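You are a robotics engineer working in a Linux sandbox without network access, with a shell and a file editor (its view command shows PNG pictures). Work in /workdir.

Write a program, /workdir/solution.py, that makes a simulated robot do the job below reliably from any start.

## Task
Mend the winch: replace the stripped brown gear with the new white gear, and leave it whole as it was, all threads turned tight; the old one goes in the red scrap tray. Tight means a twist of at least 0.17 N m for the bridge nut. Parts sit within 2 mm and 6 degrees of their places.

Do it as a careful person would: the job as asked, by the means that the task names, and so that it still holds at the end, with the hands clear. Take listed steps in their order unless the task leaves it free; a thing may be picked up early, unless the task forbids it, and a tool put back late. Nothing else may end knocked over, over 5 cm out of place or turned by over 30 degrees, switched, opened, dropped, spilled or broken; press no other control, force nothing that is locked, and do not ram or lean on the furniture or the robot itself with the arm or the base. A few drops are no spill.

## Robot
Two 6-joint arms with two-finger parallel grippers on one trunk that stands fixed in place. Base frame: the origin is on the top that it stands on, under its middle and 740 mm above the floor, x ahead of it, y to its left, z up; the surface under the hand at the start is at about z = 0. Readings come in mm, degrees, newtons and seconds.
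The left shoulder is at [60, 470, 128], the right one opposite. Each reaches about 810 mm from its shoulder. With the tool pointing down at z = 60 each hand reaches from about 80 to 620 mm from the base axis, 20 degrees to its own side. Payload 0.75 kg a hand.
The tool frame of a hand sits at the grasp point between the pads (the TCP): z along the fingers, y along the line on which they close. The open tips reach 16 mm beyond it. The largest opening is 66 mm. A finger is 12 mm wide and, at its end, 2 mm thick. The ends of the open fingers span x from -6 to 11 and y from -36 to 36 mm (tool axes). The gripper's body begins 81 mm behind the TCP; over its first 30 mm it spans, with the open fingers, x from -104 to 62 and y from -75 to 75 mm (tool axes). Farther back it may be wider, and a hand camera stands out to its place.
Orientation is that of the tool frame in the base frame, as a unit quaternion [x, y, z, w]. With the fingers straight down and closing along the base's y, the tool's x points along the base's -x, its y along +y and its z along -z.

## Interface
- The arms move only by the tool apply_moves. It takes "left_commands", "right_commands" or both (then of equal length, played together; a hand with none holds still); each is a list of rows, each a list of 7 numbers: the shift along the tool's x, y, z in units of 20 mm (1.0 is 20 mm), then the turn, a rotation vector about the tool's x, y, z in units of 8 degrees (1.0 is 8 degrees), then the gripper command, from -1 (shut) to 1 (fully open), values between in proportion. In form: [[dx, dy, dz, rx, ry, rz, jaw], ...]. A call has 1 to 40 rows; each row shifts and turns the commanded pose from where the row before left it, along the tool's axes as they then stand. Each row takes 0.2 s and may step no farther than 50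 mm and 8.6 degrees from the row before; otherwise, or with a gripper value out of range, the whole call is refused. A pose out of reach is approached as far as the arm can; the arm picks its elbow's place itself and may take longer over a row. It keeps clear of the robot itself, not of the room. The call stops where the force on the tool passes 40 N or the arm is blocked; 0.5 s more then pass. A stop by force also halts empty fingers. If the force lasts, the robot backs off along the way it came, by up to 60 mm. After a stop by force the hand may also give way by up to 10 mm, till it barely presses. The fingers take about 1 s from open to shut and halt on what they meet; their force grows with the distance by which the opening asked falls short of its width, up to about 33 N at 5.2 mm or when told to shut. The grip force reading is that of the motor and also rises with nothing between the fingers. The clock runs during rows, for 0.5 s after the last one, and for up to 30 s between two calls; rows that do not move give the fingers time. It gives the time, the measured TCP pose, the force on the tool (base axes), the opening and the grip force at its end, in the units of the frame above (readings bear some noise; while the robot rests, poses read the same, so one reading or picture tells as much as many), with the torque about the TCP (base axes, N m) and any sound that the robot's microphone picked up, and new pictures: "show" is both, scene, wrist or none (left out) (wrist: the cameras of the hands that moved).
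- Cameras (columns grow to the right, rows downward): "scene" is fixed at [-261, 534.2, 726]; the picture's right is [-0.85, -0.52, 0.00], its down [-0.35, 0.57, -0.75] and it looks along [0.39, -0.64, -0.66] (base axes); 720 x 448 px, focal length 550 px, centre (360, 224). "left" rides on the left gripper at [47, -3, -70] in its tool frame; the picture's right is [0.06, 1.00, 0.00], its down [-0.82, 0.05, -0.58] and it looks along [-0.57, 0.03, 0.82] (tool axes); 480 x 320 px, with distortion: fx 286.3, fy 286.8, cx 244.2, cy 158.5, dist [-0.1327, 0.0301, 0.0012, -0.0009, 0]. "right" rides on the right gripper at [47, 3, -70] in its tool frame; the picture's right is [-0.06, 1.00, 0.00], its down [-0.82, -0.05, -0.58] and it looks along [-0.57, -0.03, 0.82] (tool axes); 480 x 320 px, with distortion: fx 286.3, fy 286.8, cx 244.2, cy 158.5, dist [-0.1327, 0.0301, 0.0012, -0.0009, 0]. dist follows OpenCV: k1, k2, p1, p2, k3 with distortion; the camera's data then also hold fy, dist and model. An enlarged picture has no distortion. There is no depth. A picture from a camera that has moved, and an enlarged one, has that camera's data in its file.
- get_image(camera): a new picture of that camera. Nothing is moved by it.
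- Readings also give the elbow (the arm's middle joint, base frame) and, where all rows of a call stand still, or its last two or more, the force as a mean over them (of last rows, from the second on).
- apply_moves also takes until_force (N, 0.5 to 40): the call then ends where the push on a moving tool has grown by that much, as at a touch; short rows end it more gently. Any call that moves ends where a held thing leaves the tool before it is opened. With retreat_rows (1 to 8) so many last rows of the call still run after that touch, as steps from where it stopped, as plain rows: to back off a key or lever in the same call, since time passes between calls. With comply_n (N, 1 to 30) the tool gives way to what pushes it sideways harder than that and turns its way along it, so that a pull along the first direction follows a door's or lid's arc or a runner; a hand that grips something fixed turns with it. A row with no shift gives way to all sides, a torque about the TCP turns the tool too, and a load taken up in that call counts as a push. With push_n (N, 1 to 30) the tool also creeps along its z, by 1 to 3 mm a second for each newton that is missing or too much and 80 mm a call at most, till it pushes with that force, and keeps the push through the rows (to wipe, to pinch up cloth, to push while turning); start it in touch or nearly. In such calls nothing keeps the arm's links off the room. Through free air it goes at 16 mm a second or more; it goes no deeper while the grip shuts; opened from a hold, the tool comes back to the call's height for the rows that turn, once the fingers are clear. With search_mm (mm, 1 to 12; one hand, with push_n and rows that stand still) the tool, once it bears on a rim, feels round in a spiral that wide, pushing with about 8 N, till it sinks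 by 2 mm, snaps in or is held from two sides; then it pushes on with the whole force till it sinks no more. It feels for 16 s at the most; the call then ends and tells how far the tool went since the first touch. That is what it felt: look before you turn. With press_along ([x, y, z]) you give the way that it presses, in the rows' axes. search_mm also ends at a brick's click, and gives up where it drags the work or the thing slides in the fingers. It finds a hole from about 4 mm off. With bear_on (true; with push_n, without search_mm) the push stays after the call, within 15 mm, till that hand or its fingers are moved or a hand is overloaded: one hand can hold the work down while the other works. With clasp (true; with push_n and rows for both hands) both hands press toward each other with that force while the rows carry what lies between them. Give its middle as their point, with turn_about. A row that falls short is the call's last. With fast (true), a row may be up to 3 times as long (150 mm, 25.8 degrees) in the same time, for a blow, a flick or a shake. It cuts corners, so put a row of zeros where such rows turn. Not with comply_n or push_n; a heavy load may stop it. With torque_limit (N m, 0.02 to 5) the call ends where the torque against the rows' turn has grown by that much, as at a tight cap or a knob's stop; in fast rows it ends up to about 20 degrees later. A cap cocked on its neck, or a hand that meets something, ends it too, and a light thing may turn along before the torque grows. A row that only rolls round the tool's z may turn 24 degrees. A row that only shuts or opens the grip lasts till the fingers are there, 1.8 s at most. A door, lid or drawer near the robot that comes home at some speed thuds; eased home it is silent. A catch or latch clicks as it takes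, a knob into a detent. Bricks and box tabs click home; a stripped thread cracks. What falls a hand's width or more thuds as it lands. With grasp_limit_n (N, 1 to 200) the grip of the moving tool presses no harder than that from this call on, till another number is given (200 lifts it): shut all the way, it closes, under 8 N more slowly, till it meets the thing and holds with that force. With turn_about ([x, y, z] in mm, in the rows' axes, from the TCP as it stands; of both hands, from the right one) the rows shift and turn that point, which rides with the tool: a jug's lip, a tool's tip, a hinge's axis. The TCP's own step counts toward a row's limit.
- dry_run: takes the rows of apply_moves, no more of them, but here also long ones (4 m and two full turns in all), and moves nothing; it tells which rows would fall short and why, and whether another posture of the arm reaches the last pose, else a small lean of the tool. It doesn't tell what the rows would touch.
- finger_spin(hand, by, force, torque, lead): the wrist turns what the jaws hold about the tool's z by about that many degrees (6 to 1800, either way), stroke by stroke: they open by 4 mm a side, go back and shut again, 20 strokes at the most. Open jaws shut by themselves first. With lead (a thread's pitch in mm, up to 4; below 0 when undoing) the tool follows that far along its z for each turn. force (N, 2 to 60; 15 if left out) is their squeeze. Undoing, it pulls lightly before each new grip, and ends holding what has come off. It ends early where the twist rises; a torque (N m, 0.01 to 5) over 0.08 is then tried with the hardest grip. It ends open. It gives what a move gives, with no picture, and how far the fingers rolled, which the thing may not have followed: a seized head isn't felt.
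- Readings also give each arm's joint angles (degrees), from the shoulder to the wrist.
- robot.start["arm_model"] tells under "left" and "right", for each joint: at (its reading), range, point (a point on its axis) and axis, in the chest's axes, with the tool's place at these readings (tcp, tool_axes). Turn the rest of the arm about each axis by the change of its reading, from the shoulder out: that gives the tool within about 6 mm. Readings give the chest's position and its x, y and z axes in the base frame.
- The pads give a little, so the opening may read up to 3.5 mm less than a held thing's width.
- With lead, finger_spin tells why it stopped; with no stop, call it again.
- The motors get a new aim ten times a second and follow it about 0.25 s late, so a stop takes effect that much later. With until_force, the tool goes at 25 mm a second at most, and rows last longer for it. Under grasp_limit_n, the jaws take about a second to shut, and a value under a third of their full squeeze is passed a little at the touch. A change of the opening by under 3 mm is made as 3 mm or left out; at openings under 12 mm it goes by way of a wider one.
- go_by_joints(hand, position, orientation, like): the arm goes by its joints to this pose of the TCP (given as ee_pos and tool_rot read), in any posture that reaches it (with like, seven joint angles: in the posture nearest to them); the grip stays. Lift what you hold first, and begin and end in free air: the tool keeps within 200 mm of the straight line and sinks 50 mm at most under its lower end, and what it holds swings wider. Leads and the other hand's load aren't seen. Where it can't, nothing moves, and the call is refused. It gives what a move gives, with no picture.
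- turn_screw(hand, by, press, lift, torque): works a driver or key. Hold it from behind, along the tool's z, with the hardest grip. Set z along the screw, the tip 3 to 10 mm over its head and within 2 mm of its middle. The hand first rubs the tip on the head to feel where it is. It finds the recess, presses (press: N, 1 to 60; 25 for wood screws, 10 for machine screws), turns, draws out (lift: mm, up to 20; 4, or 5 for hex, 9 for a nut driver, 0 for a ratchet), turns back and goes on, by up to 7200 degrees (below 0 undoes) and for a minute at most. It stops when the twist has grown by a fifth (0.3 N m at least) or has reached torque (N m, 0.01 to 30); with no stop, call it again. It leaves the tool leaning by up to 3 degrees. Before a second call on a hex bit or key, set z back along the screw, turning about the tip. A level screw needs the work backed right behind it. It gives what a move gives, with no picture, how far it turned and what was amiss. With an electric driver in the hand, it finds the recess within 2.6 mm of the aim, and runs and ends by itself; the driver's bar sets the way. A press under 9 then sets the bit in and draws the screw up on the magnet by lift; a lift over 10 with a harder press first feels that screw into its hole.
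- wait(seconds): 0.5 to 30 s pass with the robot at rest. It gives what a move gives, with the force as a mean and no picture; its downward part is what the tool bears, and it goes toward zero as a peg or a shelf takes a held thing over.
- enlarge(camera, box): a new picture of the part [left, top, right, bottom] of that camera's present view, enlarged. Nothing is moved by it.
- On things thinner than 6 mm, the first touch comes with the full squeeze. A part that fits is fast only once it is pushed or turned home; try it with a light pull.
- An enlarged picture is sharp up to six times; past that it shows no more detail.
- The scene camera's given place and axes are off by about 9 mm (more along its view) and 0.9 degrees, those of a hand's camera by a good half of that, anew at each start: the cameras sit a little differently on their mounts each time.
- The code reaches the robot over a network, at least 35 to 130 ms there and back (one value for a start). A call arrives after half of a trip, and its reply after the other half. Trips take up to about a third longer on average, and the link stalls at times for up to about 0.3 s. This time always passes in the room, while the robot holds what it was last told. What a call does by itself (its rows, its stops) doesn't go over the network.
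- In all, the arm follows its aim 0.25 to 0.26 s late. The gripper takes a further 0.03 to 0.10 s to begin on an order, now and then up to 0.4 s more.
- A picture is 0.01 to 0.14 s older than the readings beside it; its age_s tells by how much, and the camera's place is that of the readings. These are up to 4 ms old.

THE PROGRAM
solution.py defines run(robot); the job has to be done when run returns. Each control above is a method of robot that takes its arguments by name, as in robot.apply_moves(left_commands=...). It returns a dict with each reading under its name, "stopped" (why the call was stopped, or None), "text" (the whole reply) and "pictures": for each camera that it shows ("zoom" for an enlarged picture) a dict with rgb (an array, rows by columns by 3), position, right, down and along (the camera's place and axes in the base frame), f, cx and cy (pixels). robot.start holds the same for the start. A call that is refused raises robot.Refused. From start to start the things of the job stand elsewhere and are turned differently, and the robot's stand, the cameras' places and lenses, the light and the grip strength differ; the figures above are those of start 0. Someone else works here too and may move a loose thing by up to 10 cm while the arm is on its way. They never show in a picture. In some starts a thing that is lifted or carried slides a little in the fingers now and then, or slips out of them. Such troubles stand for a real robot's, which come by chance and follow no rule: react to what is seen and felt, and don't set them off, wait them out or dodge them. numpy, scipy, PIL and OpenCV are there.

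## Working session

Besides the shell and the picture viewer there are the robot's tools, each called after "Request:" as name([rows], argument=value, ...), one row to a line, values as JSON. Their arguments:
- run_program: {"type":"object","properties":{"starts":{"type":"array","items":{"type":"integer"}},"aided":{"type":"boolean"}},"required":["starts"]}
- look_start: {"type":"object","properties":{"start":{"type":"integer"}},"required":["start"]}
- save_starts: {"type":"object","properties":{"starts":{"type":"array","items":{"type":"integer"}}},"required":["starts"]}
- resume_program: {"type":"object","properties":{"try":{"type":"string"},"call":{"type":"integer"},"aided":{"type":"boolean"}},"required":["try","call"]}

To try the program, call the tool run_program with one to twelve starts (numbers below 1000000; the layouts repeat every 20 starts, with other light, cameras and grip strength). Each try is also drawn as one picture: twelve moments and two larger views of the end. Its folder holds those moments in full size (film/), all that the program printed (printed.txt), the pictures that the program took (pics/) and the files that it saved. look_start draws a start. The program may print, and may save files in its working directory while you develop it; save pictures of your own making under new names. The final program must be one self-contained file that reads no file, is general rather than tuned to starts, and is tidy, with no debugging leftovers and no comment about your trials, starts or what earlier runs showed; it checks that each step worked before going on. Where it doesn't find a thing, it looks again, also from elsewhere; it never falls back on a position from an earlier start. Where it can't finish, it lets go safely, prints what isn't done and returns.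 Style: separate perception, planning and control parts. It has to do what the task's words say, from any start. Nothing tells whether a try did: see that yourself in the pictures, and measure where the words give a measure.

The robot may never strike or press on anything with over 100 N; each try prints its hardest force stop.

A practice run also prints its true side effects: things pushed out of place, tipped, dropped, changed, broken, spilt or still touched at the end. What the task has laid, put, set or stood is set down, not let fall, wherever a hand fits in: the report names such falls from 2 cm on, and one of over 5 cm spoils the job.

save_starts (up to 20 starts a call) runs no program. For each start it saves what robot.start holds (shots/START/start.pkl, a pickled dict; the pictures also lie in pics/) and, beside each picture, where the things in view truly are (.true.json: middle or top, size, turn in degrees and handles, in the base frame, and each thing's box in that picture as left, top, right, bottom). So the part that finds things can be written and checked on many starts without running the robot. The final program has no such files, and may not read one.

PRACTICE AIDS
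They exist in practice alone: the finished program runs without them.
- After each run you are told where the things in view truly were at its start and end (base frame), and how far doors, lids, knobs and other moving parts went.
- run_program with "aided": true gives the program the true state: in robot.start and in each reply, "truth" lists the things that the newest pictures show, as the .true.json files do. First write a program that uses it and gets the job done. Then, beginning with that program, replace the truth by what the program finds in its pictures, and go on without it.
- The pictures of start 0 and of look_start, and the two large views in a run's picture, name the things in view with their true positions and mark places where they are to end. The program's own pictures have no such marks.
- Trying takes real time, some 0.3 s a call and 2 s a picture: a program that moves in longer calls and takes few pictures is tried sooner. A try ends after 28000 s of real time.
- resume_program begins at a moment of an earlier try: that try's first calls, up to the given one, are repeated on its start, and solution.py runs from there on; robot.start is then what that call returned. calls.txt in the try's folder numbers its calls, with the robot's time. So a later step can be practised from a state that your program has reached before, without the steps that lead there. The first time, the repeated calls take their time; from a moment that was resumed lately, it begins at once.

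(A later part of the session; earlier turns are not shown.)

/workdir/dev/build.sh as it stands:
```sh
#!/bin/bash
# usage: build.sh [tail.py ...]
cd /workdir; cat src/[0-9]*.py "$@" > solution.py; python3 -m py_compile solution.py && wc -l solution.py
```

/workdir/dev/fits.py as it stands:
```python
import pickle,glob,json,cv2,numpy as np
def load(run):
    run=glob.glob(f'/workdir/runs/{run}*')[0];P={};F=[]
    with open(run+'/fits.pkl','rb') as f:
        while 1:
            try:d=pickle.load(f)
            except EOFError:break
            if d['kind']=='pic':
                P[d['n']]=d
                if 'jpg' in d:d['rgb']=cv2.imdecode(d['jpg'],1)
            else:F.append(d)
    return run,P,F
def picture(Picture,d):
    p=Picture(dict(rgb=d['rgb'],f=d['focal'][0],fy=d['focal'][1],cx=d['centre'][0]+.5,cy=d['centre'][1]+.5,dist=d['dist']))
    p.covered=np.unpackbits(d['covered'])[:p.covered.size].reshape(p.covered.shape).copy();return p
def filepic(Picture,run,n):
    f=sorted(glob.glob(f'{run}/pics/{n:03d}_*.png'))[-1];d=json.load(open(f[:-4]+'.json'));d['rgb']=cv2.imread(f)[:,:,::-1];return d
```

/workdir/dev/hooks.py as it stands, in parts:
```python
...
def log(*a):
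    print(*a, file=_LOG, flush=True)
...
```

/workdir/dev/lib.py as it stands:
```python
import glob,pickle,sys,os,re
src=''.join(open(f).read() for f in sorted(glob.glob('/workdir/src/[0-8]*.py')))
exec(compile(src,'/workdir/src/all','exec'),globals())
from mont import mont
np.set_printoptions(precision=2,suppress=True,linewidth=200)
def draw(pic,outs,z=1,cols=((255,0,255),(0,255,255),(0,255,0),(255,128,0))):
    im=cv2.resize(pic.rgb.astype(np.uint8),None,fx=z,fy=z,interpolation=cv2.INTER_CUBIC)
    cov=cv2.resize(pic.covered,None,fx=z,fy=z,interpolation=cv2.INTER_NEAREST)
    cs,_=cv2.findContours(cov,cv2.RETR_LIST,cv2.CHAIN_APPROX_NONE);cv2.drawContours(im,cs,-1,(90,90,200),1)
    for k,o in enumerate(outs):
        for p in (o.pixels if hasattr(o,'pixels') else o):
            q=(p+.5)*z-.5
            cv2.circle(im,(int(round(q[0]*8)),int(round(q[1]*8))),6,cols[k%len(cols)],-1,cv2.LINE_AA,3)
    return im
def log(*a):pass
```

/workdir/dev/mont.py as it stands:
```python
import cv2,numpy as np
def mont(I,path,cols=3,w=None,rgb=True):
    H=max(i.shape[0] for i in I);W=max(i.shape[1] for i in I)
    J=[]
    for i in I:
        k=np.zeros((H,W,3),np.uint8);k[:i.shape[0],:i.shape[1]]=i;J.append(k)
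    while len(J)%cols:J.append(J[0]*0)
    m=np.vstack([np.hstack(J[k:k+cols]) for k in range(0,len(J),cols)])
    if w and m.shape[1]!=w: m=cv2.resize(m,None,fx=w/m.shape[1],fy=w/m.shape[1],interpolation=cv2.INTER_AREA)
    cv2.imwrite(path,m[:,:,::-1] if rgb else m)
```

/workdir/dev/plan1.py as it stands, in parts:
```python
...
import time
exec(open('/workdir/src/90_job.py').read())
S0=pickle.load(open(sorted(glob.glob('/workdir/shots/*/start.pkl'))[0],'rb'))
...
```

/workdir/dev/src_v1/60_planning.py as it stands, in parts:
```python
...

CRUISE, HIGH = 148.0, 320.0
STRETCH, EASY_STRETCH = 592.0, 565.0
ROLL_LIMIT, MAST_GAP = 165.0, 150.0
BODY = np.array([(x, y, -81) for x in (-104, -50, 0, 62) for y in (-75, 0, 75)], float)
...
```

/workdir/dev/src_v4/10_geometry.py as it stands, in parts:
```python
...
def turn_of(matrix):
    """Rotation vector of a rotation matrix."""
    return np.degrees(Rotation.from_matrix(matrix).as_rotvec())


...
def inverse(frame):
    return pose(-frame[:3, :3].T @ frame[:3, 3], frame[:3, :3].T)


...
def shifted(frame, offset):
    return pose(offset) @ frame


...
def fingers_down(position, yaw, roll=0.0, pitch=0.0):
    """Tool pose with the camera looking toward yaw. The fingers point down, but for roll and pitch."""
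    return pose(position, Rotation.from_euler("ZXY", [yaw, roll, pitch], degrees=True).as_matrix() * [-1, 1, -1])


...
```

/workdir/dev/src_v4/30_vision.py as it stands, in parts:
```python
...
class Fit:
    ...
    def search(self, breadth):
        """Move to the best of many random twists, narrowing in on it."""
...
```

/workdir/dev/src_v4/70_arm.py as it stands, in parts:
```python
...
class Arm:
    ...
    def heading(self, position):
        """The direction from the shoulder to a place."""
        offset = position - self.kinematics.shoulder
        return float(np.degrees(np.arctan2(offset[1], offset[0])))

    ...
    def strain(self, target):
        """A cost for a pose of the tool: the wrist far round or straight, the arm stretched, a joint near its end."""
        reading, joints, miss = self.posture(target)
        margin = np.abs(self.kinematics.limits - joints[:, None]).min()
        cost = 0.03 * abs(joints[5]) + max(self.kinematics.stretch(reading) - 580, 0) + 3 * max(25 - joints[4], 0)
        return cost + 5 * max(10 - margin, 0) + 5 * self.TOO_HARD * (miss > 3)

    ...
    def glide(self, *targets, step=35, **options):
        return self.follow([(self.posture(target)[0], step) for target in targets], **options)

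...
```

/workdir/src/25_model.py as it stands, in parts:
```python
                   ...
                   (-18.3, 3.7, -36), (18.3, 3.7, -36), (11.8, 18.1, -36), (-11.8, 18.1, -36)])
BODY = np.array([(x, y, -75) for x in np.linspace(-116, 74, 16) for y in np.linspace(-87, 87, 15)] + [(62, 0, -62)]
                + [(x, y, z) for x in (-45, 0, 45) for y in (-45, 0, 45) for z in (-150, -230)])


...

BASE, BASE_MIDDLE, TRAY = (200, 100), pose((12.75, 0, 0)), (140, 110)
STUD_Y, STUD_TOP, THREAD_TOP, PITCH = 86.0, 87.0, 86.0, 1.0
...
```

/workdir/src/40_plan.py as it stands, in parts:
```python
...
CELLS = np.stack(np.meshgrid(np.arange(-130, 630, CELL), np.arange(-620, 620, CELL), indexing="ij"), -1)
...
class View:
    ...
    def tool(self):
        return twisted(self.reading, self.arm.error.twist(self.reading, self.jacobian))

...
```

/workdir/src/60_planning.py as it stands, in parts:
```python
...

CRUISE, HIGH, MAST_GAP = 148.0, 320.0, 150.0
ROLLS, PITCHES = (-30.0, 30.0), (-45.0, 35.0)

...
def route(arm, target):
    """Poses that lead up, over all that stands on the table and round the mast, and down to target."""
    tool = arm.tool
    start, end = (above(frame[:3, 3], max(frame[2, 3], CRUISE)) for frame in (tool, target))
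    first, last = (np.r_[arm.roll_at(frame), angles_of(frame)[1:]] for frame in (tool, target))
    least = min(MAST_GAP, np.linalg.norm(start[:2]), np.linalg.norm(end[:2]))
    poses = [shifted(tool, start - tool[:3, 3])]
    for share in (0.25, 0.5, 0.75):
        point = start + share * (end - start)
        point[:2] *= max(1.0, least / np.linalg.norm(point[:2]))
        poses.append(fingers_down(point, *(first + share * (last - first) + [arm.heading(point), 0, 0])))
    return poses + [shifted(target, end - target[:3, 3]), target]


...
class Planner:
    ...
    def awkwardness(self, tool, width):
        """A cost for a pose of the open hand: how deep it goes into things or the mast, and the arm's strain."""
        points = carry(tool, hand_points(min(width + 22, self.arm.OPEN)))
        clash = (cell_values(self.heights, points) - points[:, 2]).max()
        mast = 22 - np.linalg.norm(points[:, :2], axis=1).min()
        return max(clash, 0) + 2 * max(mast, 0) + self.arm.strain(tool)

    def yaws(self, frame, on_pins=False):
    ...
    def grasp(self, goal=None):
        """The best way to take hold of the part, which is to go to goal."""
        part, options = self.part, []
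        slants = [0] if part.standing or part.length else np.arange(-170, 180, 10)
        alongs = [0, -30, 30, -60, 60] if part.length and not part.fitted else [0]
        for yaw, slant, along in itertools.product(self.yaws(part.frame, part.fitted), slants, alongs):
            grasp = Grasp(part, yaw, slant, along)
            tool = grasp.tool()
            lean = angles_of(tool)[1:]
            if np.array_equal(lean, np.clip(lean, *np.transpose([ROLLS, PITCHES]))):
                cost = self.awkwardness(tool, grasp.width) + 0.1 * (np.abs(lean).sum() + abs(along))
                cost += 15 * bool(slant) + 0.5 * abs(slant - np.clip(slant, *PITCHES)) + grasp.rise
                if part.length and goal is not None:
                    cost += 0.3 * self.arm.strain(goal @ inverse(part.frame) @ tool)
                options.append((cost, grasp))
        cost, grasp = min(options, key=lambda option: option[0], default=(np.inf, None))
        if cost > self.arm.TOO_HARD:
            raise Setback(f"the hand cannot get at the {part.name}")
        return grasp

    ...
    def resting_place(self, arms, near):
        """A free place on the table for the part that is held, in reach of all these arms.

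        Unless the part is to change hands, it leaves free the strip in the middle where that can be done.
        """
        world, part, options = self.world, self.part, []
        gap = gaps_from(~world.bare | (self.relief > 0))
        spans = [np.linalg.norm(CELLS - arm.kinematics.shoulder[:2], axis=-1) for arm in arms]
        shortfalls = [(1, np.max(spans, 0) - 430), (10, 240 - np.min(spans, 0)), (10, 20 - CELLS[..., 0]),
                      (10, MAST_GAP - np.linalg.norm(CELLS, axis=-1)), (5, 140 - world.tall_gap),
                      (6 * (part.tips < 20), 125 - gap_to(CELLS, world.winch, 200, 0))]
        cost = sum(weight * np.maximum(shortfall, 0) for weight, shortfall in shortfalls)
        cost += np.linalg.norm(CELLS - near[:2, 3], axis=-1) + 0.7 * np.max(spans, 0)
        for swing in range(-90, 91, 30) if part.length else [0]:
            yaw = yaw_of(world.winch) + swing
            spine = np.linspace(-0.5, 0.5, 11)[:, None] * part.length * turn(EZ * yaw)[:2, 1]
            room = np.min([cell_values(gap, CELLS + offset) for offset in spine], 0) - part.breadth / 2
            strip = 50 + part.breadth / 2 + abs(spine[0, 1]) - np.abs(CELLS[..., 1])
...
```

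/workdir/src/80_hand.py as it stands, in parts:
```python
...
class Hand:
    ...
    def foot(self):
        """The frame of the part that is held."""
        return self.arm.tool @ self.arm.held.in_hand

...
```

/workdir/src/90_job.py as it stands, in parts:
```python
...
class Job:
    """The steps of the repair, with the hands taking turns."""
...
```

Request:
run_program(starts=[144,145,146,147], aided=true)

```text
start 144: the program ran to its end; ended at 716 s after 267 calls; force stops 0; side effects: none; picture: runs/033_start144/film.png
truly, at the start (base frame, mm): white gear middle [348.0, -349.0, 20.0], turned 82.0 degrees; green gear middle [285.0, -100.0, 56.0], turned -90.0 degrees; red gear middle [285.0, -140.0, 72.0], turned -90.0 degrees; bearing bridge middle [285.0, -100.0, 76.0], turned -90.0 degrees; winch drum middle [285.0, -140.0, 92.0], turned -90.0 degrees; bridge nut middle [285.0, -14.0, 87.0], turned -90.0 degrees; bridge nut middle [285.0, -186.0, 87.0], turned -90.0 degrees; stripped brown gear middle [285.0, -60.0, 51.0], turned -90.0 degrees; scrap tray top [299.0, 144.0, 4.0], turned -87.0 degrees; leaflet middle [584.0, -159.0, 133.0], turned -83.0 degrees; red scrap tray middle [299.0, 144.0, 14.0], turned -87.0 degrees
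truly, at the end (base frame, mm): 
Setback: slipped out
Setback: slipped out
Setback: the far nut is not seen where it should be
Setback: the far nut is not seen where it should be
Setback: slipped out
Setback: slipped out
Setback: the hand cannot get at the far nut
Setback: the hand cannot get at the far nut
Setback: the hand cannot get at the far nut
Setback: the hand cannot get at the far nut
Setback: the hand cannot get at the far nut
Setback: the hand cannot get at the far nut
Setback: the hand cannot get at the far nut
Setback: the hand cannot get at the far nut
FAILED the step with the far nut does not work

start 145: the program ran to its end; ended at 3146 s after 799 calls; force stops 0; side effects: none; picture: runs/033_start145/film.png
truly, at the start (base frame, mm): white gear middle [441.0, -161.0, 20.0], turned -76.0 degrees; green gear middle [335.0, -50.0, 56.0], turned -90.0 degrees; red gear middle [335.0, -90.0, 72.0], turned -90.0 degrees; bearing bridge middle [335.0, -50.0, 76.0], turned -90.0 degrees; winch drum middle [335.0, -90.0, 92.0], turned -90.0 degrees; bridge nut middle [335.0, 36.0, 87.0], turned -90.0 degrees; bridge nut middle [335.0, -136.0, 87.0], turned -90.0 degrees; stripped brown gear middle [335.0, -10.0, 51.0], turned -90.0 degrees; scrap tray top [396.0, 258.0, 4.0], turned -88.0 degrees; red scrap tray middle [396.0, 258.0, 14.0], turned -88.0 degrees; leaflet middle [625.0, -42.0, 133.0], turned -94.0 degrees
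truly, at the end (base frame, mm): white gear middle [441.0, -161.0, 20.0], turned -76.0 degrees; red gear middle [335.0, -90.0, 72.0], turned -90.0 degrees; bearing bridge middle [335.0, -50.0, 76.0], turned -90.0 degrees; winch drum middle [230.0, -219.0, 11.0], turned -124.0 degrees; bridge nut middle [148.0, -345.0, 13.0], turned 121.0 degrees; stripped brown gear middle [335.0, -10.0, 51.0], turned -90.0 degrees; scrap tray top [396.0, 258.0, 4.0], turned -88.0 degrees; leaflet middle [625.0, -42.0, 133.0], turned -94.0 degrees; red scrap tray middle [396.0, 258.0, 14.0], turned -88.0 degrees
Setback: slipped out
Setback: the far nut is not found
Setback: the far nut is not found
Setback: the far nut is not found
Setback: the right arm does not get there
Setback: the right arm does not get there
Setback: the far nut is not found
Setback: the far nut is not found
Setback: the far nut is not found
FAILED the step with the far nut does not work

start 146: the program ran to its end; ended at 1255 s after 406 calls; force stops 0; side effects: winch nut0 is still touched; picture: runs/033_start146/film.png
truly, at the start (base frame, mm): white gear middle [1.0, -214.0, 20.0], turned 123.0 degrees; green gear middle [135.0, -100.0, 56.0], turned -90.0 degrees; red gear middle [135.0, -140.0, 72.0], turned -90.0 degrees; bearing bridge middle [135.0, -100.0, 76.0], turned -90.0 degrees; winch drum middle [135.0, -140.0, 92.0], turned -90.0 degrees; bridge nut middle [135.0, -14.0, 87.0], turned -90.0 degrees; bridge nut middle [135.0, -186.0, 87.0], turned -90.0 degrees; stripped brown gear middle [135.0, -60.0, 51.0], turned -90.0 degrees; scrap tray top [157.0, 195.0, 4.0], turned -122.0 degrees; red scrap tray middle [157.0, 195.0, 14.0], turned -122.0 degrees
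truly, at the end (base frame, mm): white gear middle [1.0, -214.0, 20.0], turned 123.0 degrees; green gear middle [135.0, -100.0, 56.0], turned -90.0 degrees; red gear middle [135.0, -140.0, 72.0], turned -90.0 degrees; bearing bridge middle [135.0, -100.0, 76.0], turned -90.0 degrees; winch drum middle [213.0, -299.0, 11.0], turned -86.0 degrees; bridge nut middle [135.0, -14.0, 88.0], turned -90.0 degrees; bridge nut middle [-47.0, -82.0, 8.0], turned -103.0 degrees; stripped brown gear middle [135.0, -60.0, 51.0], turned -90.0 degrees; scrap tray top [157.0, 195.0, 4.0], turned -122.0 degrees; red scrap tray middle [157.0, 195.0, 14.0], turned -122.0 degrees; leaflet middle [401.0, -49.0, 133.0], turned -91.0 degrees
Setback: slipped out
Setback: the far nut is not seen where it should be
Setback: the far nut is not seen where it should be
Setback: the far nut is not found
Setback: the far nut does not come up
Setback: the far nut does not come up
Setback: the far nut does not come up
Setback: the far nut does not come up
Setback: the far nut does not come up
Setback: the far nut does not come up
Setback: the far nut does not come up
FAILED the step with the far nut does not work

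start 147: the program ran to its end; ended at 604 s after 209 calls; force stops 0; side effects: none; picture: runs/033_start147/film.png
truly, at the start (base frame, mm): white gear middle [395.0, -193.0, 20.0], turned -81.0 degrees; green gear middle [285.0, -50.0, 56.0], turned -90.0 degrees; red gear middle [285.0, -90.0, 72.0], turned -90.0 degrees; bearing bridge middle [285.0, -50.0, 76.0], turned -90.0 degrees; winch drum middle [285.0, -90.0, 92.0], turned -90.0 degrees; bridge nut middle [285.0, 36.0, 87.0], turned -90.0 degrees; bridge nut middle [285.0, -136.0, 87.0], turned -90.0 degrees; stripped brown gear middle [285.0, -10.0, 51.0], turned -90.0 degrees; scrap tray top [365.0, 261.0, 4.0], turned -90.0 degrees; leaflet middle [579.0, 38.0, 133.0], turned -95.0 degrees; red scrap tray middle [365.0, 261.0, 14.0], turned -90.0 degrees
truly, at the end (base frame, mm): 
Setback: slipped out
Setback: the far nut is not seen where it should be
Setback: slipped out
Setback: the hand cannot get at the far nut
Setback: the hand cannot get at the far nut
Setback: the hand cannot get at the far nut
Setback: the hand cannot get at the far nut
Setback: the hand cannot get at the far nut
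Setback: the hand cannot get at the far nut
Setback: the hand cannot get at the far nut
Setback: the hand cannot get at the far nut
FAILED the step with the far nut does not work
```

```bash
cd /workdir; cat > dev/tr.sh <<'E'
#!/bin/bash
# tr.sh RUN [lines] [pattern of the part]: digest of a torture run
for r in runs/$1*; do echo "# $(basename $r)"; awk -v pat="${3:-nut}" '/^DROP/{f=1} !f{next} /TRUTH/{if($0~pat)t=$0;next} /^DROP|fallen|   grasp|SETBACK|RESULT|^Traceback/{if(t!="" && t!=u && $0~/fallen|SETBACK/){print t;u=t};print}' $r/log.txt | grep -v "slipped out" | sed -E 's/ +/ /g; s/the //g; s/\.[0-9]([] ])/\1/g; s/\[ /[/g; s/(far|near|bridge) nut//' | uniq -c | sed -E 's/^ +1 //' | cut -c1-90 | head -${2:-24}; done
E
chmod +x dev/tr.sh; dev/tr.sh 033 34
```

```text
# 033_start144
DROP off  [232 -322 0. ] 0
 TRUTH 1 [160.0, -328.0, 8] 142 0
 fallen  3 0.64 [304 -204 1] [-0. 0. 100.] 0.1
 fallen  3 1.24 [165 -326 -1] [-1. 0. 100.] 0.4
 grasp  [53 0. 0. ] [0. 0. 5] 25 7.4
RESULT  [([245.0, -321.0, 8], 0)]
 grasp  [38 0. 0. ] [0. 0. 5] 25 0.0
DROP off  [250 -296 0. ] [5 -45. ]
 TRUTH 1 [367.0, -152.0, 13] 83 90
 fallen  3 1.15 [380 -150 11] [-99. 12. 1.] 89.5
 grasp  [173 6 -0] [-0. -0. 9.] 25 3.7
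SETBACK  is not seen where it should be
 fallen  3 1.16 [382 -152. 8] [-99. 13. -3.] 91.7
 grasp  [172 6 1] [-0. -0. 9.] 25 3.7
SETBACK  is not seen where it should be
 fallen  3 1.15 [382 -152 8] [-99. 13. -3.] 91.9
 grasp  [172 7. 1] [-0. -0. 9.] 25 3.7
 grasp  [36 0. 0. ] [0. 0. 5] 25 0.0
RESULT  [([245.0, -321.0, 8], 0)]
 grasp  [38 0. 0. ] [0. 0. 5] 25 0.0
DROP off  [255 -334 0. ] 0
 TRUTH 1 [248.0, -337.0, 8] 31 0
 fallen  3 1.18 [255 -334. -5] [-0. 1. 100.] 0.6
 grasp  [34 0. 0. ] [0. 0. 5] 25 0.0
RESULT  [([245.0, -320.0, 8], 0)]
 grasp  [38 0. 0. ] [0. 0. 5] 25 0.0
DROP off  [257 -337 0. ] [5 35. ]
 TRUTH 1 [248.0, -343.0, 129] 38 35
 fallen  3 0.61 [300 -199 3] [-0. -0. 100.] 0.2
 fallen  3 0.39 [339 81 17] [30. 95. 2.] 88.7
 fallen  3 0.54 [347 131 11. ] [100. 8. 5.] 87.2
 fallen  3 0 [308 -2 1] [-0. 0. 100.] 0.1
 fallen  1 1.21 [164 -404 3. ] [-1. 1. 100.] 0.9
SETBACK hand cannot get at 
# 033_start145
DROP off  [281 -273 0. ] [11. 35.]
 TRUTH 1 [148.0, -345.0, 13] 121 90
 fallen  3 0.63 [352 -140 18] [-19. -98. -8.] 94.8
 fallen  3 0.58 [350 55. 2] [-0. -0. 100.] 0.2
 fallen  3 0.33 [427 184 11] [-3. 100. -8.] 94.8
 fallen  3 0 [434 184 14] [-8. 100. -1.] 90.4
 fallen  3 0.42 [311 -126 30. ] [0. -0. 100.] 0.2
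 fallen  3 0.53 [350 55. 1] [-0. 0. 100.] 0.1
 fallen  3 0.45 [333 43 27] [1. 0. 100.] 0.5
 fallen  3 0 [310 -123 31] [-0. -0. 100.] 0.1
 fallen  3 0.63 [348 -157 1] [-0. 0. 100.] 0.2
 fallen  3 0.64 [345 -152 2] [-0. -0. 100.] 0.2
 fallen  3 0.55 [358. 54 2] [0. 0. 100.] 0.0
 fallen  3 0.61 [-126 -254. 19] [0. -0. -100.] 179.9
SETBACK right arm does not get there
 fallen  3 0.45 [307 -138 28] [-0. 0. 100.] 0.1
 fallen  3 0.67 [349. -157 1] [-0. 0. 100.] 0.2
 fallen  3 0.65 [349 -157 16] [16. 98. 9.] 85.1
 fallen  3 0.63 [348. 55 16] [18. -98. 6.] 86.3
 fallen  3 0.45 [333 42 29] [0. -3. 100.] 1.9
 fallen  3 0.41 [311 -125 30. ] [0. 0. 100.] 0.2
 fallen  3 0.67 [348 -157 3] [-0. 0. 100.] 0.2
 TRUTH 0 [148.0, -345.0, 13] 121 90
 fallen  3 0.44 [434 184 14] [-4. 100. -8.] 94.4
 TRUTH 0 [335.0, 36.0, 87] -90 0
 fallen  3 0.57 [360 47 2] [0. -0. 100.] 0.1
 fallen  3 0.39 [312. -126. 29] [0. 0. 100.] 0.2
 fallen  3 0.68 [349 -156 1] [-0. 0. 100.] 0.2
SETBACK  is not found
 fallen  3 0.68 [348 -157. 1] [-0. 0. 100.] 0.1
 fallen  3 0.64 [351 55 15] [16. -98. 9.] 85.1
 fallen  3 0.38 [434 185 9] [-0. 100. -9.] 95.1
 fallen  3 0.58 [350 55 3. ] [-0. 0. 100.] 0.1
 fallen  3 0.42 [333 41 28] [-0. 1. 100.] 0.4
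# 033_start146
DROP off  [24 -139 0. ] 0
 TRUTH 1 [-59.0, -168.0, 8] 37 180
 fallen  3 1.31 [-53 -158 13] [1. 0. -100.] 179.7
 grasp  [118 -0 30] [-0. -0. 9.] 25 0.1
 grasp  [96 0. 0. ] [0. 0. 5] 25 0.1
 TRUTH 1 [17.0, -160.0, 13] -27 90
SETBACK  is not seen where it should be
 fallen  3 1.15 [20. -157 11] [48. 87. 10.] 84.2
 grasp  [-120. 8 -14] [-0. -0. 9.] 25 4.2
 grasp  [99. 0. 0.] [0. 0. 5] 25 0.1
RESULT  [([14.0, -159.0, 8], 0)]
 grasp  [97 0. 0. ] [0. 0. 5] 25 0.1
 TRUTH 1 [-29.0, -105.0, 8] -106 0
SETBACK  is not seen where it should be
 TRUTH 1 [-47.0, -82.0, 8] -103 0
SETBACK right arm does not get there
 fallen  3 0.38 [123 -1 24] [0. 10. 99.] 5.8
 fallen  3 0.38 [165 -15 55] [-12. -65. 75.] 41.5
 fallen  3 0.44 [166 -13 33] [-0. 0. 100.] 0.1
 fallen  3 0.42 [124 -0 27] [0. 0. 100.] 0.2
 fallen  3 0.61 [212 -5. 10] [-94. -33. 6.] 86.7
 fallen  3 0 [154 -186 29] [0. -0. 100.] 0.2
SETBACK right arm does not get there
 fallen  3 0.44 [178 -78 29] [-5. -2. 100.] 3.2
 fallen  3 0.39 [122 -1 24] [0. 9. 100.] 5.4
 fallen  3 0.26 [117 -27 25] [-1. 0. 100.] 0.7
 fallen  3 0.54 [155 20 14] [-6. -100. 3.] 88.5
 fallen  3 0.57 [151 -185 25] [1. -11. 99.] 6.3
      2 SETBACK right arm does not get there
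 fallen  3 0.21 [184 -10 25] [-19. 24. 95.] 17.8
SETBACK right arm does not get there
 fallen  3 0.33 [122 -6. 25] [-1. 6. 100.] 3.2
 fallen  3 0.63 [155 -180 41] [21. -98. -0.] 90.1
SETBACK  is not found
# 033_start147
DROP off  [232. -250 0. ] [-8 -45. ]
 fallen  3 1.19 [365. -177 14] [1. -0. -100.] 179.7
 grasp  [-43 0 29] [-0. -0. 9.] 25 1.7
 grasp  [46 0. 0. ] [0. 0. 5] 25 0.0
 TRUTH 1 [242.0, -276.0, 13] -13 90
SETBACK  is not seen where it should be
 fallen  3 1.22 [246 -283 10] [18. 98. 1.] 89.3
 grasp  [79 -4 9] [-0. -0. 9.] 25 1.0
 grasp  [47 0. 0. ] [0. 0. 5] 25 0.0
RESULT  [([246.0, -273.0, 8], 0)]
 grasp  [45 0. 0. ] [0. 0. 5] 25 0.0
DROP off  [243 -267 0. ] [1. 35.]
 TRUTH 1 [234.0, -271.0, 127] -71 35
 fallen  3 0.66 [303. -158. 1] [-0. 0. 100.] 0.1
 fallen  3 1.09 [152 -399 3] [-0. 1. 100.] 0.5
SETBACK hand cannot get at 
 fallen  3 1.08 [152 -398 2] [-2. 0. 100.] 1.0
SETBACK hand cannot get at 
 fallen  3 1.12 [152 -399 6. ] [-0. 1. 100.] 0.5
SETBACK hand cannot get at 
 fallen  3 1 [152 -398 5] [-2. -0. 100.] 1.1
SETBACK hand cannot get at 
 fallen  3 1 [153 -398 2] [-2. 0. 100.] 1.0
SETBACK hand cannot get at 
 fallen  3 1.08 [152 -398 4] [-2. 0. 100.] 1.0
SETBACK hand cannot get at 
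 fallen  3 1.07 [152 -398 5] [-2. 0. 100.] 1.0
SETBACK hand cannot get at 
 fallen  3 1.11 [152 -399 6] [-2. -1. 100.] 1.2
SETBACK hand cannot get at 
SETBACK step with  does not work
```

```bash
cd /workdir; grep "out of reach" runs/033_start14[56]/log.txt | sed -E 's/lag.*out of reach[^(]*//; s/ +/ /g; s/runs.033_start//' | cut -c1-190 | head -8; python3 - <<'E'
import cv2
im=cv2.imread('/workdir/runs/033_start146/film.png');cv2.imwrite('/workdir/pics/m.png',im[600:])
E
```

```text
145/log.txt: [502] r tool [ -98. -106.7 147.7] tilt [-0.2 -0.1] yaw 49.9 (row 10: the arm would meet the robot's body; short by 20.0 mm and 3.0 degrees)
145/log.txt: [848] r tool [ -54.7 -134.3 148.1] tilt [ 0. -0.2] yaw 109.3 (row 6: the arm would meet the robot's body; short by 10.0 mm and 0.0 degrees)
145/log.txt: [949] r tool [ -97.7 -106.3 146.9] tilt [-0.4 -0.1] yaw 49.5 (row 10: the arm would meet the robot's body; short by 17.0 mm and 2.0 degrees)
145/log.txt: [1134] l tool [-51.7 97.8 148.9] tilt [0.1 0. ] yaw -126.3 (row 11: the arm would meet the robot's body; short by 6.0 mm and 5.0 degrees)
145/log.txt: [1221] r tool [ -70.5 -134.1 147.6] tilt [-0.1 0. ] yaw 91.5 (row 7: the arm would meet the robot's body; short by 8.0 mm and 1.0 degrees)
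145/log.txt: [1757] r tool [ -93.7 -102. 146.3] tilt [-0.2 0. ] yaw 47.8 (row 10: the arm would meet the robot's body; short by 10.0 mm and 1.0 degrees)
145/log.txt: [1766] r tool [ -46.6 -100.2 146.5] tilt [-0.1 0.2] yaw 128.4 (row 10: the arm would meet the robot's body; short by 19.0 mm and 1.0 degrees)
145/log.txt: [1767] r tool [ -46.6 -100.1 146.6] tilt [-0.1 0.2] yaw 128.3 (row 1: the arm would meet the robot's body; short by 7.0 mm and 1.0 degrees)
```

View /workdir/pics/m.png

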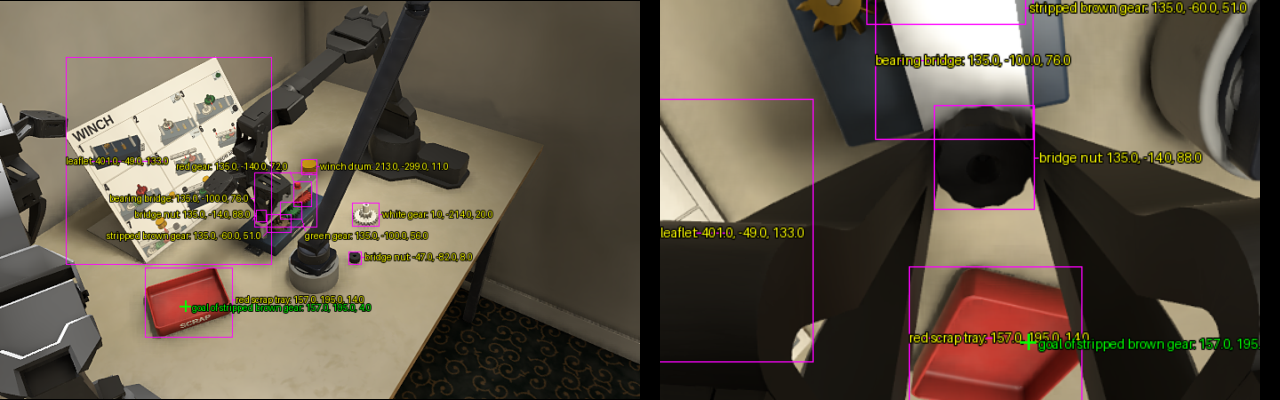

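```bash
cd /workdir; cat > dev/t_mast.py <<'E'


def run(robot):
    import pickle, re
    job = Job(robot); arm = job.arms[1]; out = []
    arm.glide(fingers_down((150, -250, 250), 60))
    def rows_of(start, aims):
        rows = []
        for aim in aims:
            change, start = inverse(start) @ aim, aim
            rows.append([*map(float, change[:3, 3] / 20), *map(float, turn_of(change[:3, :3]) / 8), 1.0])
        return rows
    for z in (20, 80, 150, 230):
        for x in (-180, -140, -100, -60, -20, 20, 60, 100):
            for yaw in (90, 0, 180, -80):
                aims = [fingers_down((x, -230, z), 60)] + [fingers_down((x, -230, z), 60 + (yaw - 60) * k) for k in (0.5, 1)] + [fingers_down((x, -230 + 6 * k, z), yaw) for k in range(1, 38)]
                try: text = robot.dry_run(right_commands=rows_of(arm.aim, aims))["text"]
                except robot.Refused as e: text = "REFUSED " + str(e)
                out.append((x, z, yaw, text))
    pickle.dump(out, open("mast.pkl", "wb"))
    print(out[16][3][:500])
E
dev/build.sh dev/t_mast.py
```

```text
1934 solution.py
```

Request:
run_program(starts=[146], aided=true)

```text
start 146: the program ran to its end; ended at 11 s after 129 calls; force stops 0; side effects: none; picture: runs/034_start146/film.png
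truly, at the start (base frame, mm): white gear middle [1.0, -214.0, 20.0], turned 123.0 degrees; green gear middle [135.0, -100.0, 56.0], turned -90.0 degrees; red gear middle [135.0, -140.0, 72.0], turned -90.0 degrees; bearing bridge middle [135.0, -100.0, 76.0], turned -90.0 degrees; winch drum middle [135.0, -140.0, 92.0], turned -90.0 degrees; bridge nut middle [135.0, -14.0, 87.0], turned -90.0 degrees; bridge nut middle [135.0, -186.0, 87.0], turned -90.0 degrees; stripped brown gear middle [135.0, -60.0, 51.0], turned -90.0 degrees; scrap tray top [157.0, 195.0, 4.0], turned -122.0 degrees; red scrap tray middle [157.0, 195.0, 14.0], turned -122.0 degrees
truly, at the end (base frame, mm): white gear middle [1.0, -214.0, 20.0], turned 123.0 degrees; green gear middle [135.0, -100.0, 56.0], turned -90.0 degrees; red gear middle [135.0, -140.0, 72.0], turned -90.0 degrees; bearing bridge middle [135.0, -100.0, 76.0], turned -90.0 degrees; winch drum middle [135.0, -140.0, 92.0], turned -90.0 degrees; bridge nut middle [135.0, -14.0, 87.0], turned -90.0 degrees; bridge nut middle [135.0, -186.0, 87.0], turned -90.0 degrees; stripped brown gear middle [135.0, -60.0, 51.0], turned -90.0 degrees; scrap tray top [157.0, 195.0, 4.0], turned -122.0 degrees; leaflet middle [401.0, -49.0, 133.0], turned -91.0 degrees; red scrap tray middle [157.0, 195.0, 14.0], turned -122.0 degrees
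right hand would fall short: row 20, 21, 22, 23, 24, 25, 26, 27, 28, 29, 30, 31, 32, 33, 34, 35, 36, 37, 38, 39, 40 (row 20: the arm would meet the robot's body; short by 7.0 mm and 0.0 degrees; no clear posture reaches the last pose from here)
```

```bash
cd /workdir; cat > dev/mast1.py <<'E'
import sys;sys.path.insert(0,'/workdir/dev')
from lib import *
D=pickle.load(open('runs/034_start146/mast.pkl','rb'));T={}
for x,z,yaw,t in D:
    m=re.search(r"row (\d+): the arm would meet the robot's body; short by ([\d.]+)",t)
    T[x,z,yaw]=(-230+6*(int(m[1])-3)-float(m[2])) if m and int(m[1])>3 else (np.nan if 'short' in t else 0)
for yaw in(90,0,180,-80):
    print('yaw',yaw)
    for z in(20,80,150,230):print(z,[T[x,z,yaw] for x in(-180,-140,-100,-60,-20,20,60,100)])
pickle.dump(T,open('dev/mast.pkl','wb'))
E
python3 dev/mast1.py
```

```text
yaw 90
20 [0, 0, -54.0, -116.0, -135.0, -125.0, -73.0, -35.0]
80 [0, 0, -46.0, -133.0, -135.0, -50.0, -40.0, 0]
150 [0, -39.0, -120.0, -135.0, -123.0, -47.0, 0, 0]
230 [0, -47.0, -135.0, -134.0, -49.0, -31.0, 0, 0]
yaw 0
20 [0, -39.0, -45.0, -94.0, -109.0, -108.0, -80.0, 0]
80 [0, -45.0, -44.0, -94.0, -97.0, -79.0, 0, 0]
150 [-39.0, -45.0, -57.0, -97.0, -93.0, -31.0, 0, 0]
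230 [-45.0, -42.0, -97.0, -97.0, -75.0, 0, 0, 0]
yaw 180
20 [0, 0, 0, -93.0, -108.0, -108.0, -81.0, -41.0]
80 [0, 0, -36.0, -90.0, -96.0, -80.0, -44.0, 0]
150 [0, 0, -53.0, -96.0, -93.0, -44.0, -40.0, 0]
230 [0, -42.0, -94.0, -96.0, -74.0, -44.0, 0, 0]
yaw -80
20 [nan, nan, nan, nan, nan, nan, -62.0, -32.0]
80 [nan, nan, nan, nan, nan, nan, -37.0, 0]
150 [nan, nan, nan, nan, nan, nan, 0, 0]
230 [nan, nan, nan, nan, nan, nan, 0, 0]
```

```bash
cd /workdir; f=runs/033_start145/log.txt; n=$(grep -n "== overview" $f | sed -n 2p | cut -d: -f1); tail -n +$n $f | grep -E "fit#|places|tool" | head -14 | sed -E 's/ +/ /g; s/tilt.*//; s/ sup.*//; s/array//g' | paste -sd'|' | cut -c1-900; grep "places far nut 6" $f | sed -E 's/ +/ /g; s/array//g' | head -3; cat dev/rec1.py | head -30
```

```text
 [252] r tool [ 230. -399.4 321. ] | [254] l tool [228.4 400.6 318.3] | fit#32 sight_winch n=638| [256] l tool [228.7 260.7 319.2] | fit#33 sight_winch n=633| [258] l tool [229.1 120.4 320.1] | fit#34 sight_winch n=588| [261] l tool [230.1 399.3 321.5] | [263] r tool [ 229.8 -400.4 322.1] | fit#35 sight_winch n=647| [265] r tool [ 229.2 -261.4 320.8] | fit#36 sight_winch n=608| [268] r tool [ 230.1 -118.7 321. ] | fit#37 sight_winch n=562
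 places far nut 6 [(0.44, ([368., 133.])), (0.37, ([ 311., -122.])), (0.33, ([350., 55.])), (0.27, ([ -64., -260.]))]
 places far nut 6 [(0.46, ([ 581., -266.])), (0.43, ([347., 130.])), (0.34, ([ 146., -347.])), (0.27, ([347., 88.]))]
 places far nut 6 [(0.51, ([344., 49.])), (0.4, ([ 353., -155.])), (0.22, ([380., 118.])), (0.21, ([362., 610.]))]
import sys,time;sys.path.insert(0,'/workdir/dev')
from off import *
def test(r,name,ns,cpn='survey'):
    run,P,F=load(r);cp=checkpoint(r,cpn);V=[]
    for n in ns:
        f=[f for f in F if f['n']==n and f['who'] in('fit_part','fit_edges')][0];V.append(view_of(cp,P,f))
    w=world_of(cp,f['state']);part=w.parts[name];part.fitted=False
    fp=w.fit_part
    def lf(v,p,fr,s=None):
        r=fp(v,p,fr,s)
        if len(sys.argv)>1:print('    ',round(r[0],2),r[1][:3,3],round(tilt_of(r[1])))
        return r
    w.fit_part=lf
    sp=w.coloured_spots(V[-1],part);t=time.time()
    m,fr=w.recognise(V,part,sp[0]);print(r,name,ns,[s[:3,3] for s in sp],round(m,2),fr[:3,3],fr[:3,2],round(tilt_of(fr)),round(time.time()-t,1))
    return w,part,fr,cp,P,F
if __name__=='__main__':
    print({n:p.rests for n,p in make_parts().items()})
    w,part,fr,cp,P,F=test('030_start123','far nut',(35,36,37))
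    part.frame=fr
    for n in (38,39,40,31,32,33):
        f=[f for f in F if f['n']==n and f['who']=='fit_part'][0];v=view_of(cp,P,f);part.frame=fr
        print(n,w.fit_part(v,part,fr,[3,3,2,.7,.7,3])[0],w.sight_loose(v,part),part.frame[:3,3])
```

```bash
cd /workdir; cat dev/off.py; python3 - <<'E'
import sys;sys.path.insert(0,'/workdir/dev')
from off import *
run,P,F=load('033_start145')
mont([P[n]['rgb'] for n in(35,36,37,41,42,43)],'/workdir/pics/m.png',3)
E
```

```text
"""rebuild worlds and views from logged runs"""
import sys;sys.path.insert(0,'/workdir/dev')
from lib import *
from fits import *
class FakeArm: pass
def checkpoint(run,name): return pickle.load(open(glob.glob(f'/workdir/runs/{run}*')[0]+f'/cp_{name}.pkl','rb'))
class FakeView(View):
    def __init__(s,pic,tool,mount,tone):
        s.picture,s._tool,s.held,s.classes=pic,tool,[],None
        s.arm=FakeArm();s.arm.mount,s.arm.table_tone=mount,tone
    tool=property(lambda s:s._tool)
def world_of(cp,state=None):
    w=World([np.array([60,470,128.]),np.array([60,-470,128.])]);w.__dict__.update(cp['world'])
    for n,p in cp['parts'].items():
        for k in ('frame','fitted','gripped','in_hand'):setattr(w.parts[n],k,p[k])
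    if state:
        for n,(f,fit,ih) in state['parts'].items():w.parts[n].frame,w.parts[n].fitted,w.parts[n].in_hand=f,fit,ih
    return w
def view_of(cp,P,f):
    st=f['state'];lens=f['others'][0]@inverse(st['winch'])
    side=min(st['arms'],key=lambda s:np.linalg.norm((inverse(st['arms'][s][1]@inverse(st['arms'][s][0]))-inverse(lens))[:3,3]))
    tone=[a[0]['table_tone'] for a in cp['arms'] if a[0]['side']==side][0]
    return FakeView(picture(Picture,P[f['n']]),inverse(lens)@st['arms'][side][1],st['arms'][side][1],tone)
```

View /workdir/pics/m.png

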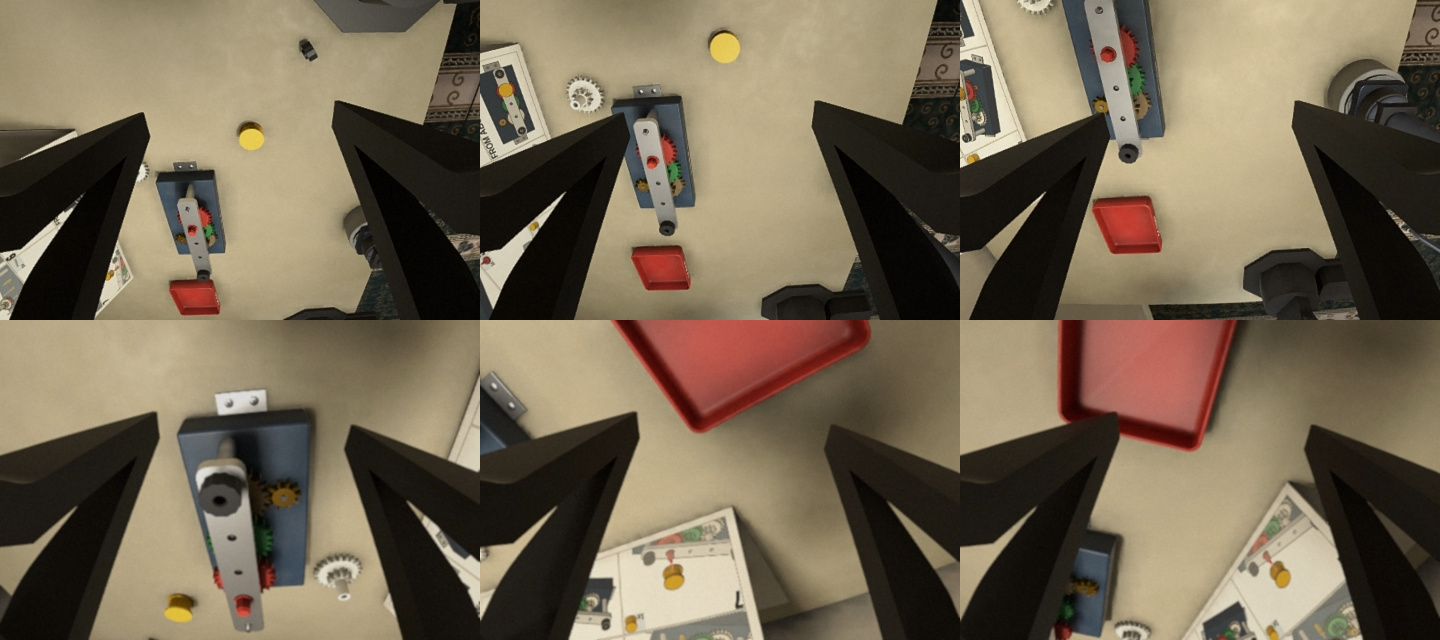

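```bash
cd /workdir; cat > dev/ed.py <<'E'
def sub(path, old, new):
    s=open(path).read(); assert s.count(old)==1,(path,old,s.count(old)); open(path,'w').write(s.replace(old,new))
G,S,M,V,L,W,P,A,H,J=['/workdir/src/'+n+'.py' for n in('10_geometry','20_shapes','25_model','30_vision','40_plan','50_world','60_planning','70_arm','80_hand','90_job')]
E
python3 - <<'E'
import sys;sys.path.insert(0,'/workdir/dev')
from ed import *
sub(M,'''BODY = np.array([(x, y, -75) for x in np.linspace(-116, 74, 16) for y in np.linspace(-87, 87, 15)] + [(62, 0, -62)]
                + [(x, y, z) for x in (-45, 0, 45) for y in (-45, 0, 45) for z in (-150, -230)])
''','''BODY = np.array([(x, y, -75) for x in np.linspace(-124, 74, 19) for y in np.linspace(-87, 87, 17)
                 if min(abs(x), abs(y)) < 45] + [(62, 0, -62)]
                + [(x, y, z) for x in (-45, 0, 45) for y in (-45, 0, 45) for z in (-150, -230)])
''')
sub(M,'''BASE, BASE_MIDDLE, TRAY =''','''def mast_depth(points):
    """How deep points lie in the robot's mast, which leans backward from a broad foot."""
    x, y, z = points.T
    return np.max(np.interp(z, [60, 100, 150], [52, 33, 21]) - np.hypot(x + 0.24 * z, y))


BASE, BASE_MIDDLE, TRAY =''')
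sub(P,'''        mast = 22 - np.linalg.norm(points[:, :2], axis=1).min()
        return max(clash, 0) + 2 * max(mast, 0) + self.arm.strain(tool)
''','''        return max(clash, 0) + 7 * max(mast_depth(points), 0) + self.arm.strain(tool)
''')
sub(P,'''    least = min(MAST_GAP, np.linalg.norm(start[:2]), np.linalg.norm(end[:2]))
    poses = [shifted(tool, start - tool[:3, 3])]
    for share in (0.25, 0.5, 0.75):
        point = start + share * (end - start)
        point[:2] *= max(1.0, least / np.linalg.norm(point[:2]))
        poses.append(fingers_down(point, *(first + share * (last - first) + [arm.heading(point), 0, 0])))
    return poses + [shifted(target, end - target[:3, 3]), target]
''','''    shares = np.linspace(0, 1, 5)
    points = start + shares[:, None] * (end - start)
    offsets = (points[:, :2] - MAST) @ [1, 1j]
    if np.abs(offsets).min() < MAST_GAP and np.linalg.norm(end - start) + np.abs(last - first).sum() > 90:
        bearings = np.interp(shares, [0, 1], np.angle(offsets[[0, -1]]))
        points[:, :2] = MAST + np.maximum(np.abs(offsets), MAST_GAP)[:, None] * np.c_[np.cos(bearings), np.sin(bearings)]
    poses = [fingers_down(point, *(first + share * (last - first) + [arm.heading(point), 0, 0]))
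             for share, point in zip(shares, points)]
    return [shifted(tool, start - tool[:3, 3]), *poses, shifted(target, end - target[:3, 3]), target]
''')
sub(P,'''CRUISE, HIGH, MAST_GAP = 148.0, 320.0, 150.0
''','''CRUISE, HIGH = 148.0, 320.0
MAST, MAST_GAP = np.array([-45.0, 0.0]), 175.0
''')
sub(P,'''(10, MAST_GAP - np.linalg.norm(CELLS, axis=-1))''','''(10, MAST_GAP + 15 - np.linalg.norm(CELLS - MAST, axis=-1))''')
sub(P,'''        part, options = self.part, []
        slants = [0] if part.standing or part.length else np.arange(-170, 180, 10)
''','''        part, options = self.part, []
        slants = [0] if part.standing and not slanted else np.arange(-170, 180, 10)
''')
E
cat dev/plan1.py | head -30; grep -n "range" runs/033_start145/printed.txt | head -2; python3 - <<'E'
import pickle
d=pickle.load(open('/workdir/runs/033_start145/cp_survey.pkl','rb'));print(d['start']['arm_model']['right']['range'])
E
```

```text
"""plan all parkings of a run offline"""
import sys;sys.path.insert(0,'/workdir/dev')
from off import *
import time
exec(open('/workdir/src/90_job.py').read())
S0=pickle.load(open(sorted(glob.glob('/workdir/shots/*/start.pkl'))[0],'rb'))
def job_of(cp):
    class R: start=dict(S0)
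    R.start.update(cp['start'])
    job=Job(R);job.world.__dict__.update(cp['world'])
    for n,p in cp['parts'].items():
        for k in ('frame','fitted','gripped','in_hand'):setattr(job.world.parts[n],k,p[k])
    for a,(plain,error,held) in zip(job.arms,cp['arms']):
        a.__dict__.update(plain);a.error.__dict__.update(error[0]);a.lag.__dict__.update(error[1])
    return job
def survey_views(run,job):
    V=[]
    for d in pickle.load(open(f'/workdir/runs/{run}/views.pkl','rb')):
        v=View.__new__(View);v.arm=[a for a in job.arms if a.side==d['side']][0];v.picture=picture(Picture,d);v.reading,v.jacobian,v.held,v.classes=d['reading'],d['jacobian'],[],None;V.append(v)
    return V
def plan(run):
    job=job_of(checkpoint(run,'survey'));w=job.world;w.map_table(survey_views(run,job));out=[];t0=time.time();hard=0
    def pick(p,goal):
        arms=arms_for(job.arms,p.frame,goal) or arms_for(job.arms,p.frame);arm=arms[0];pl=Planner(w,arm,p)
        if p.threaded and p.fitted:
            lo,hi=pl.stroke();g=Grasp(p,lo);out.append(f'stroke{hi-lo:.0f}')
        else:g=pl.grasp(goal)
        c=pl.awkwardness(g.tool(),g.width)
        if c>6:out.append(f'!grasp {p.name} {c:.0f}')
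        p.in_hand=inverse(g.tool())@p.frame;p.fitted=False;return arm
[[-175.0, 175.0], [-104.0, 70.0], [0.0, 0.0], [2.0, 178.0], [-175.0, 175.0], [-105.0, 126.0], [-175.0, 175.0]]
```

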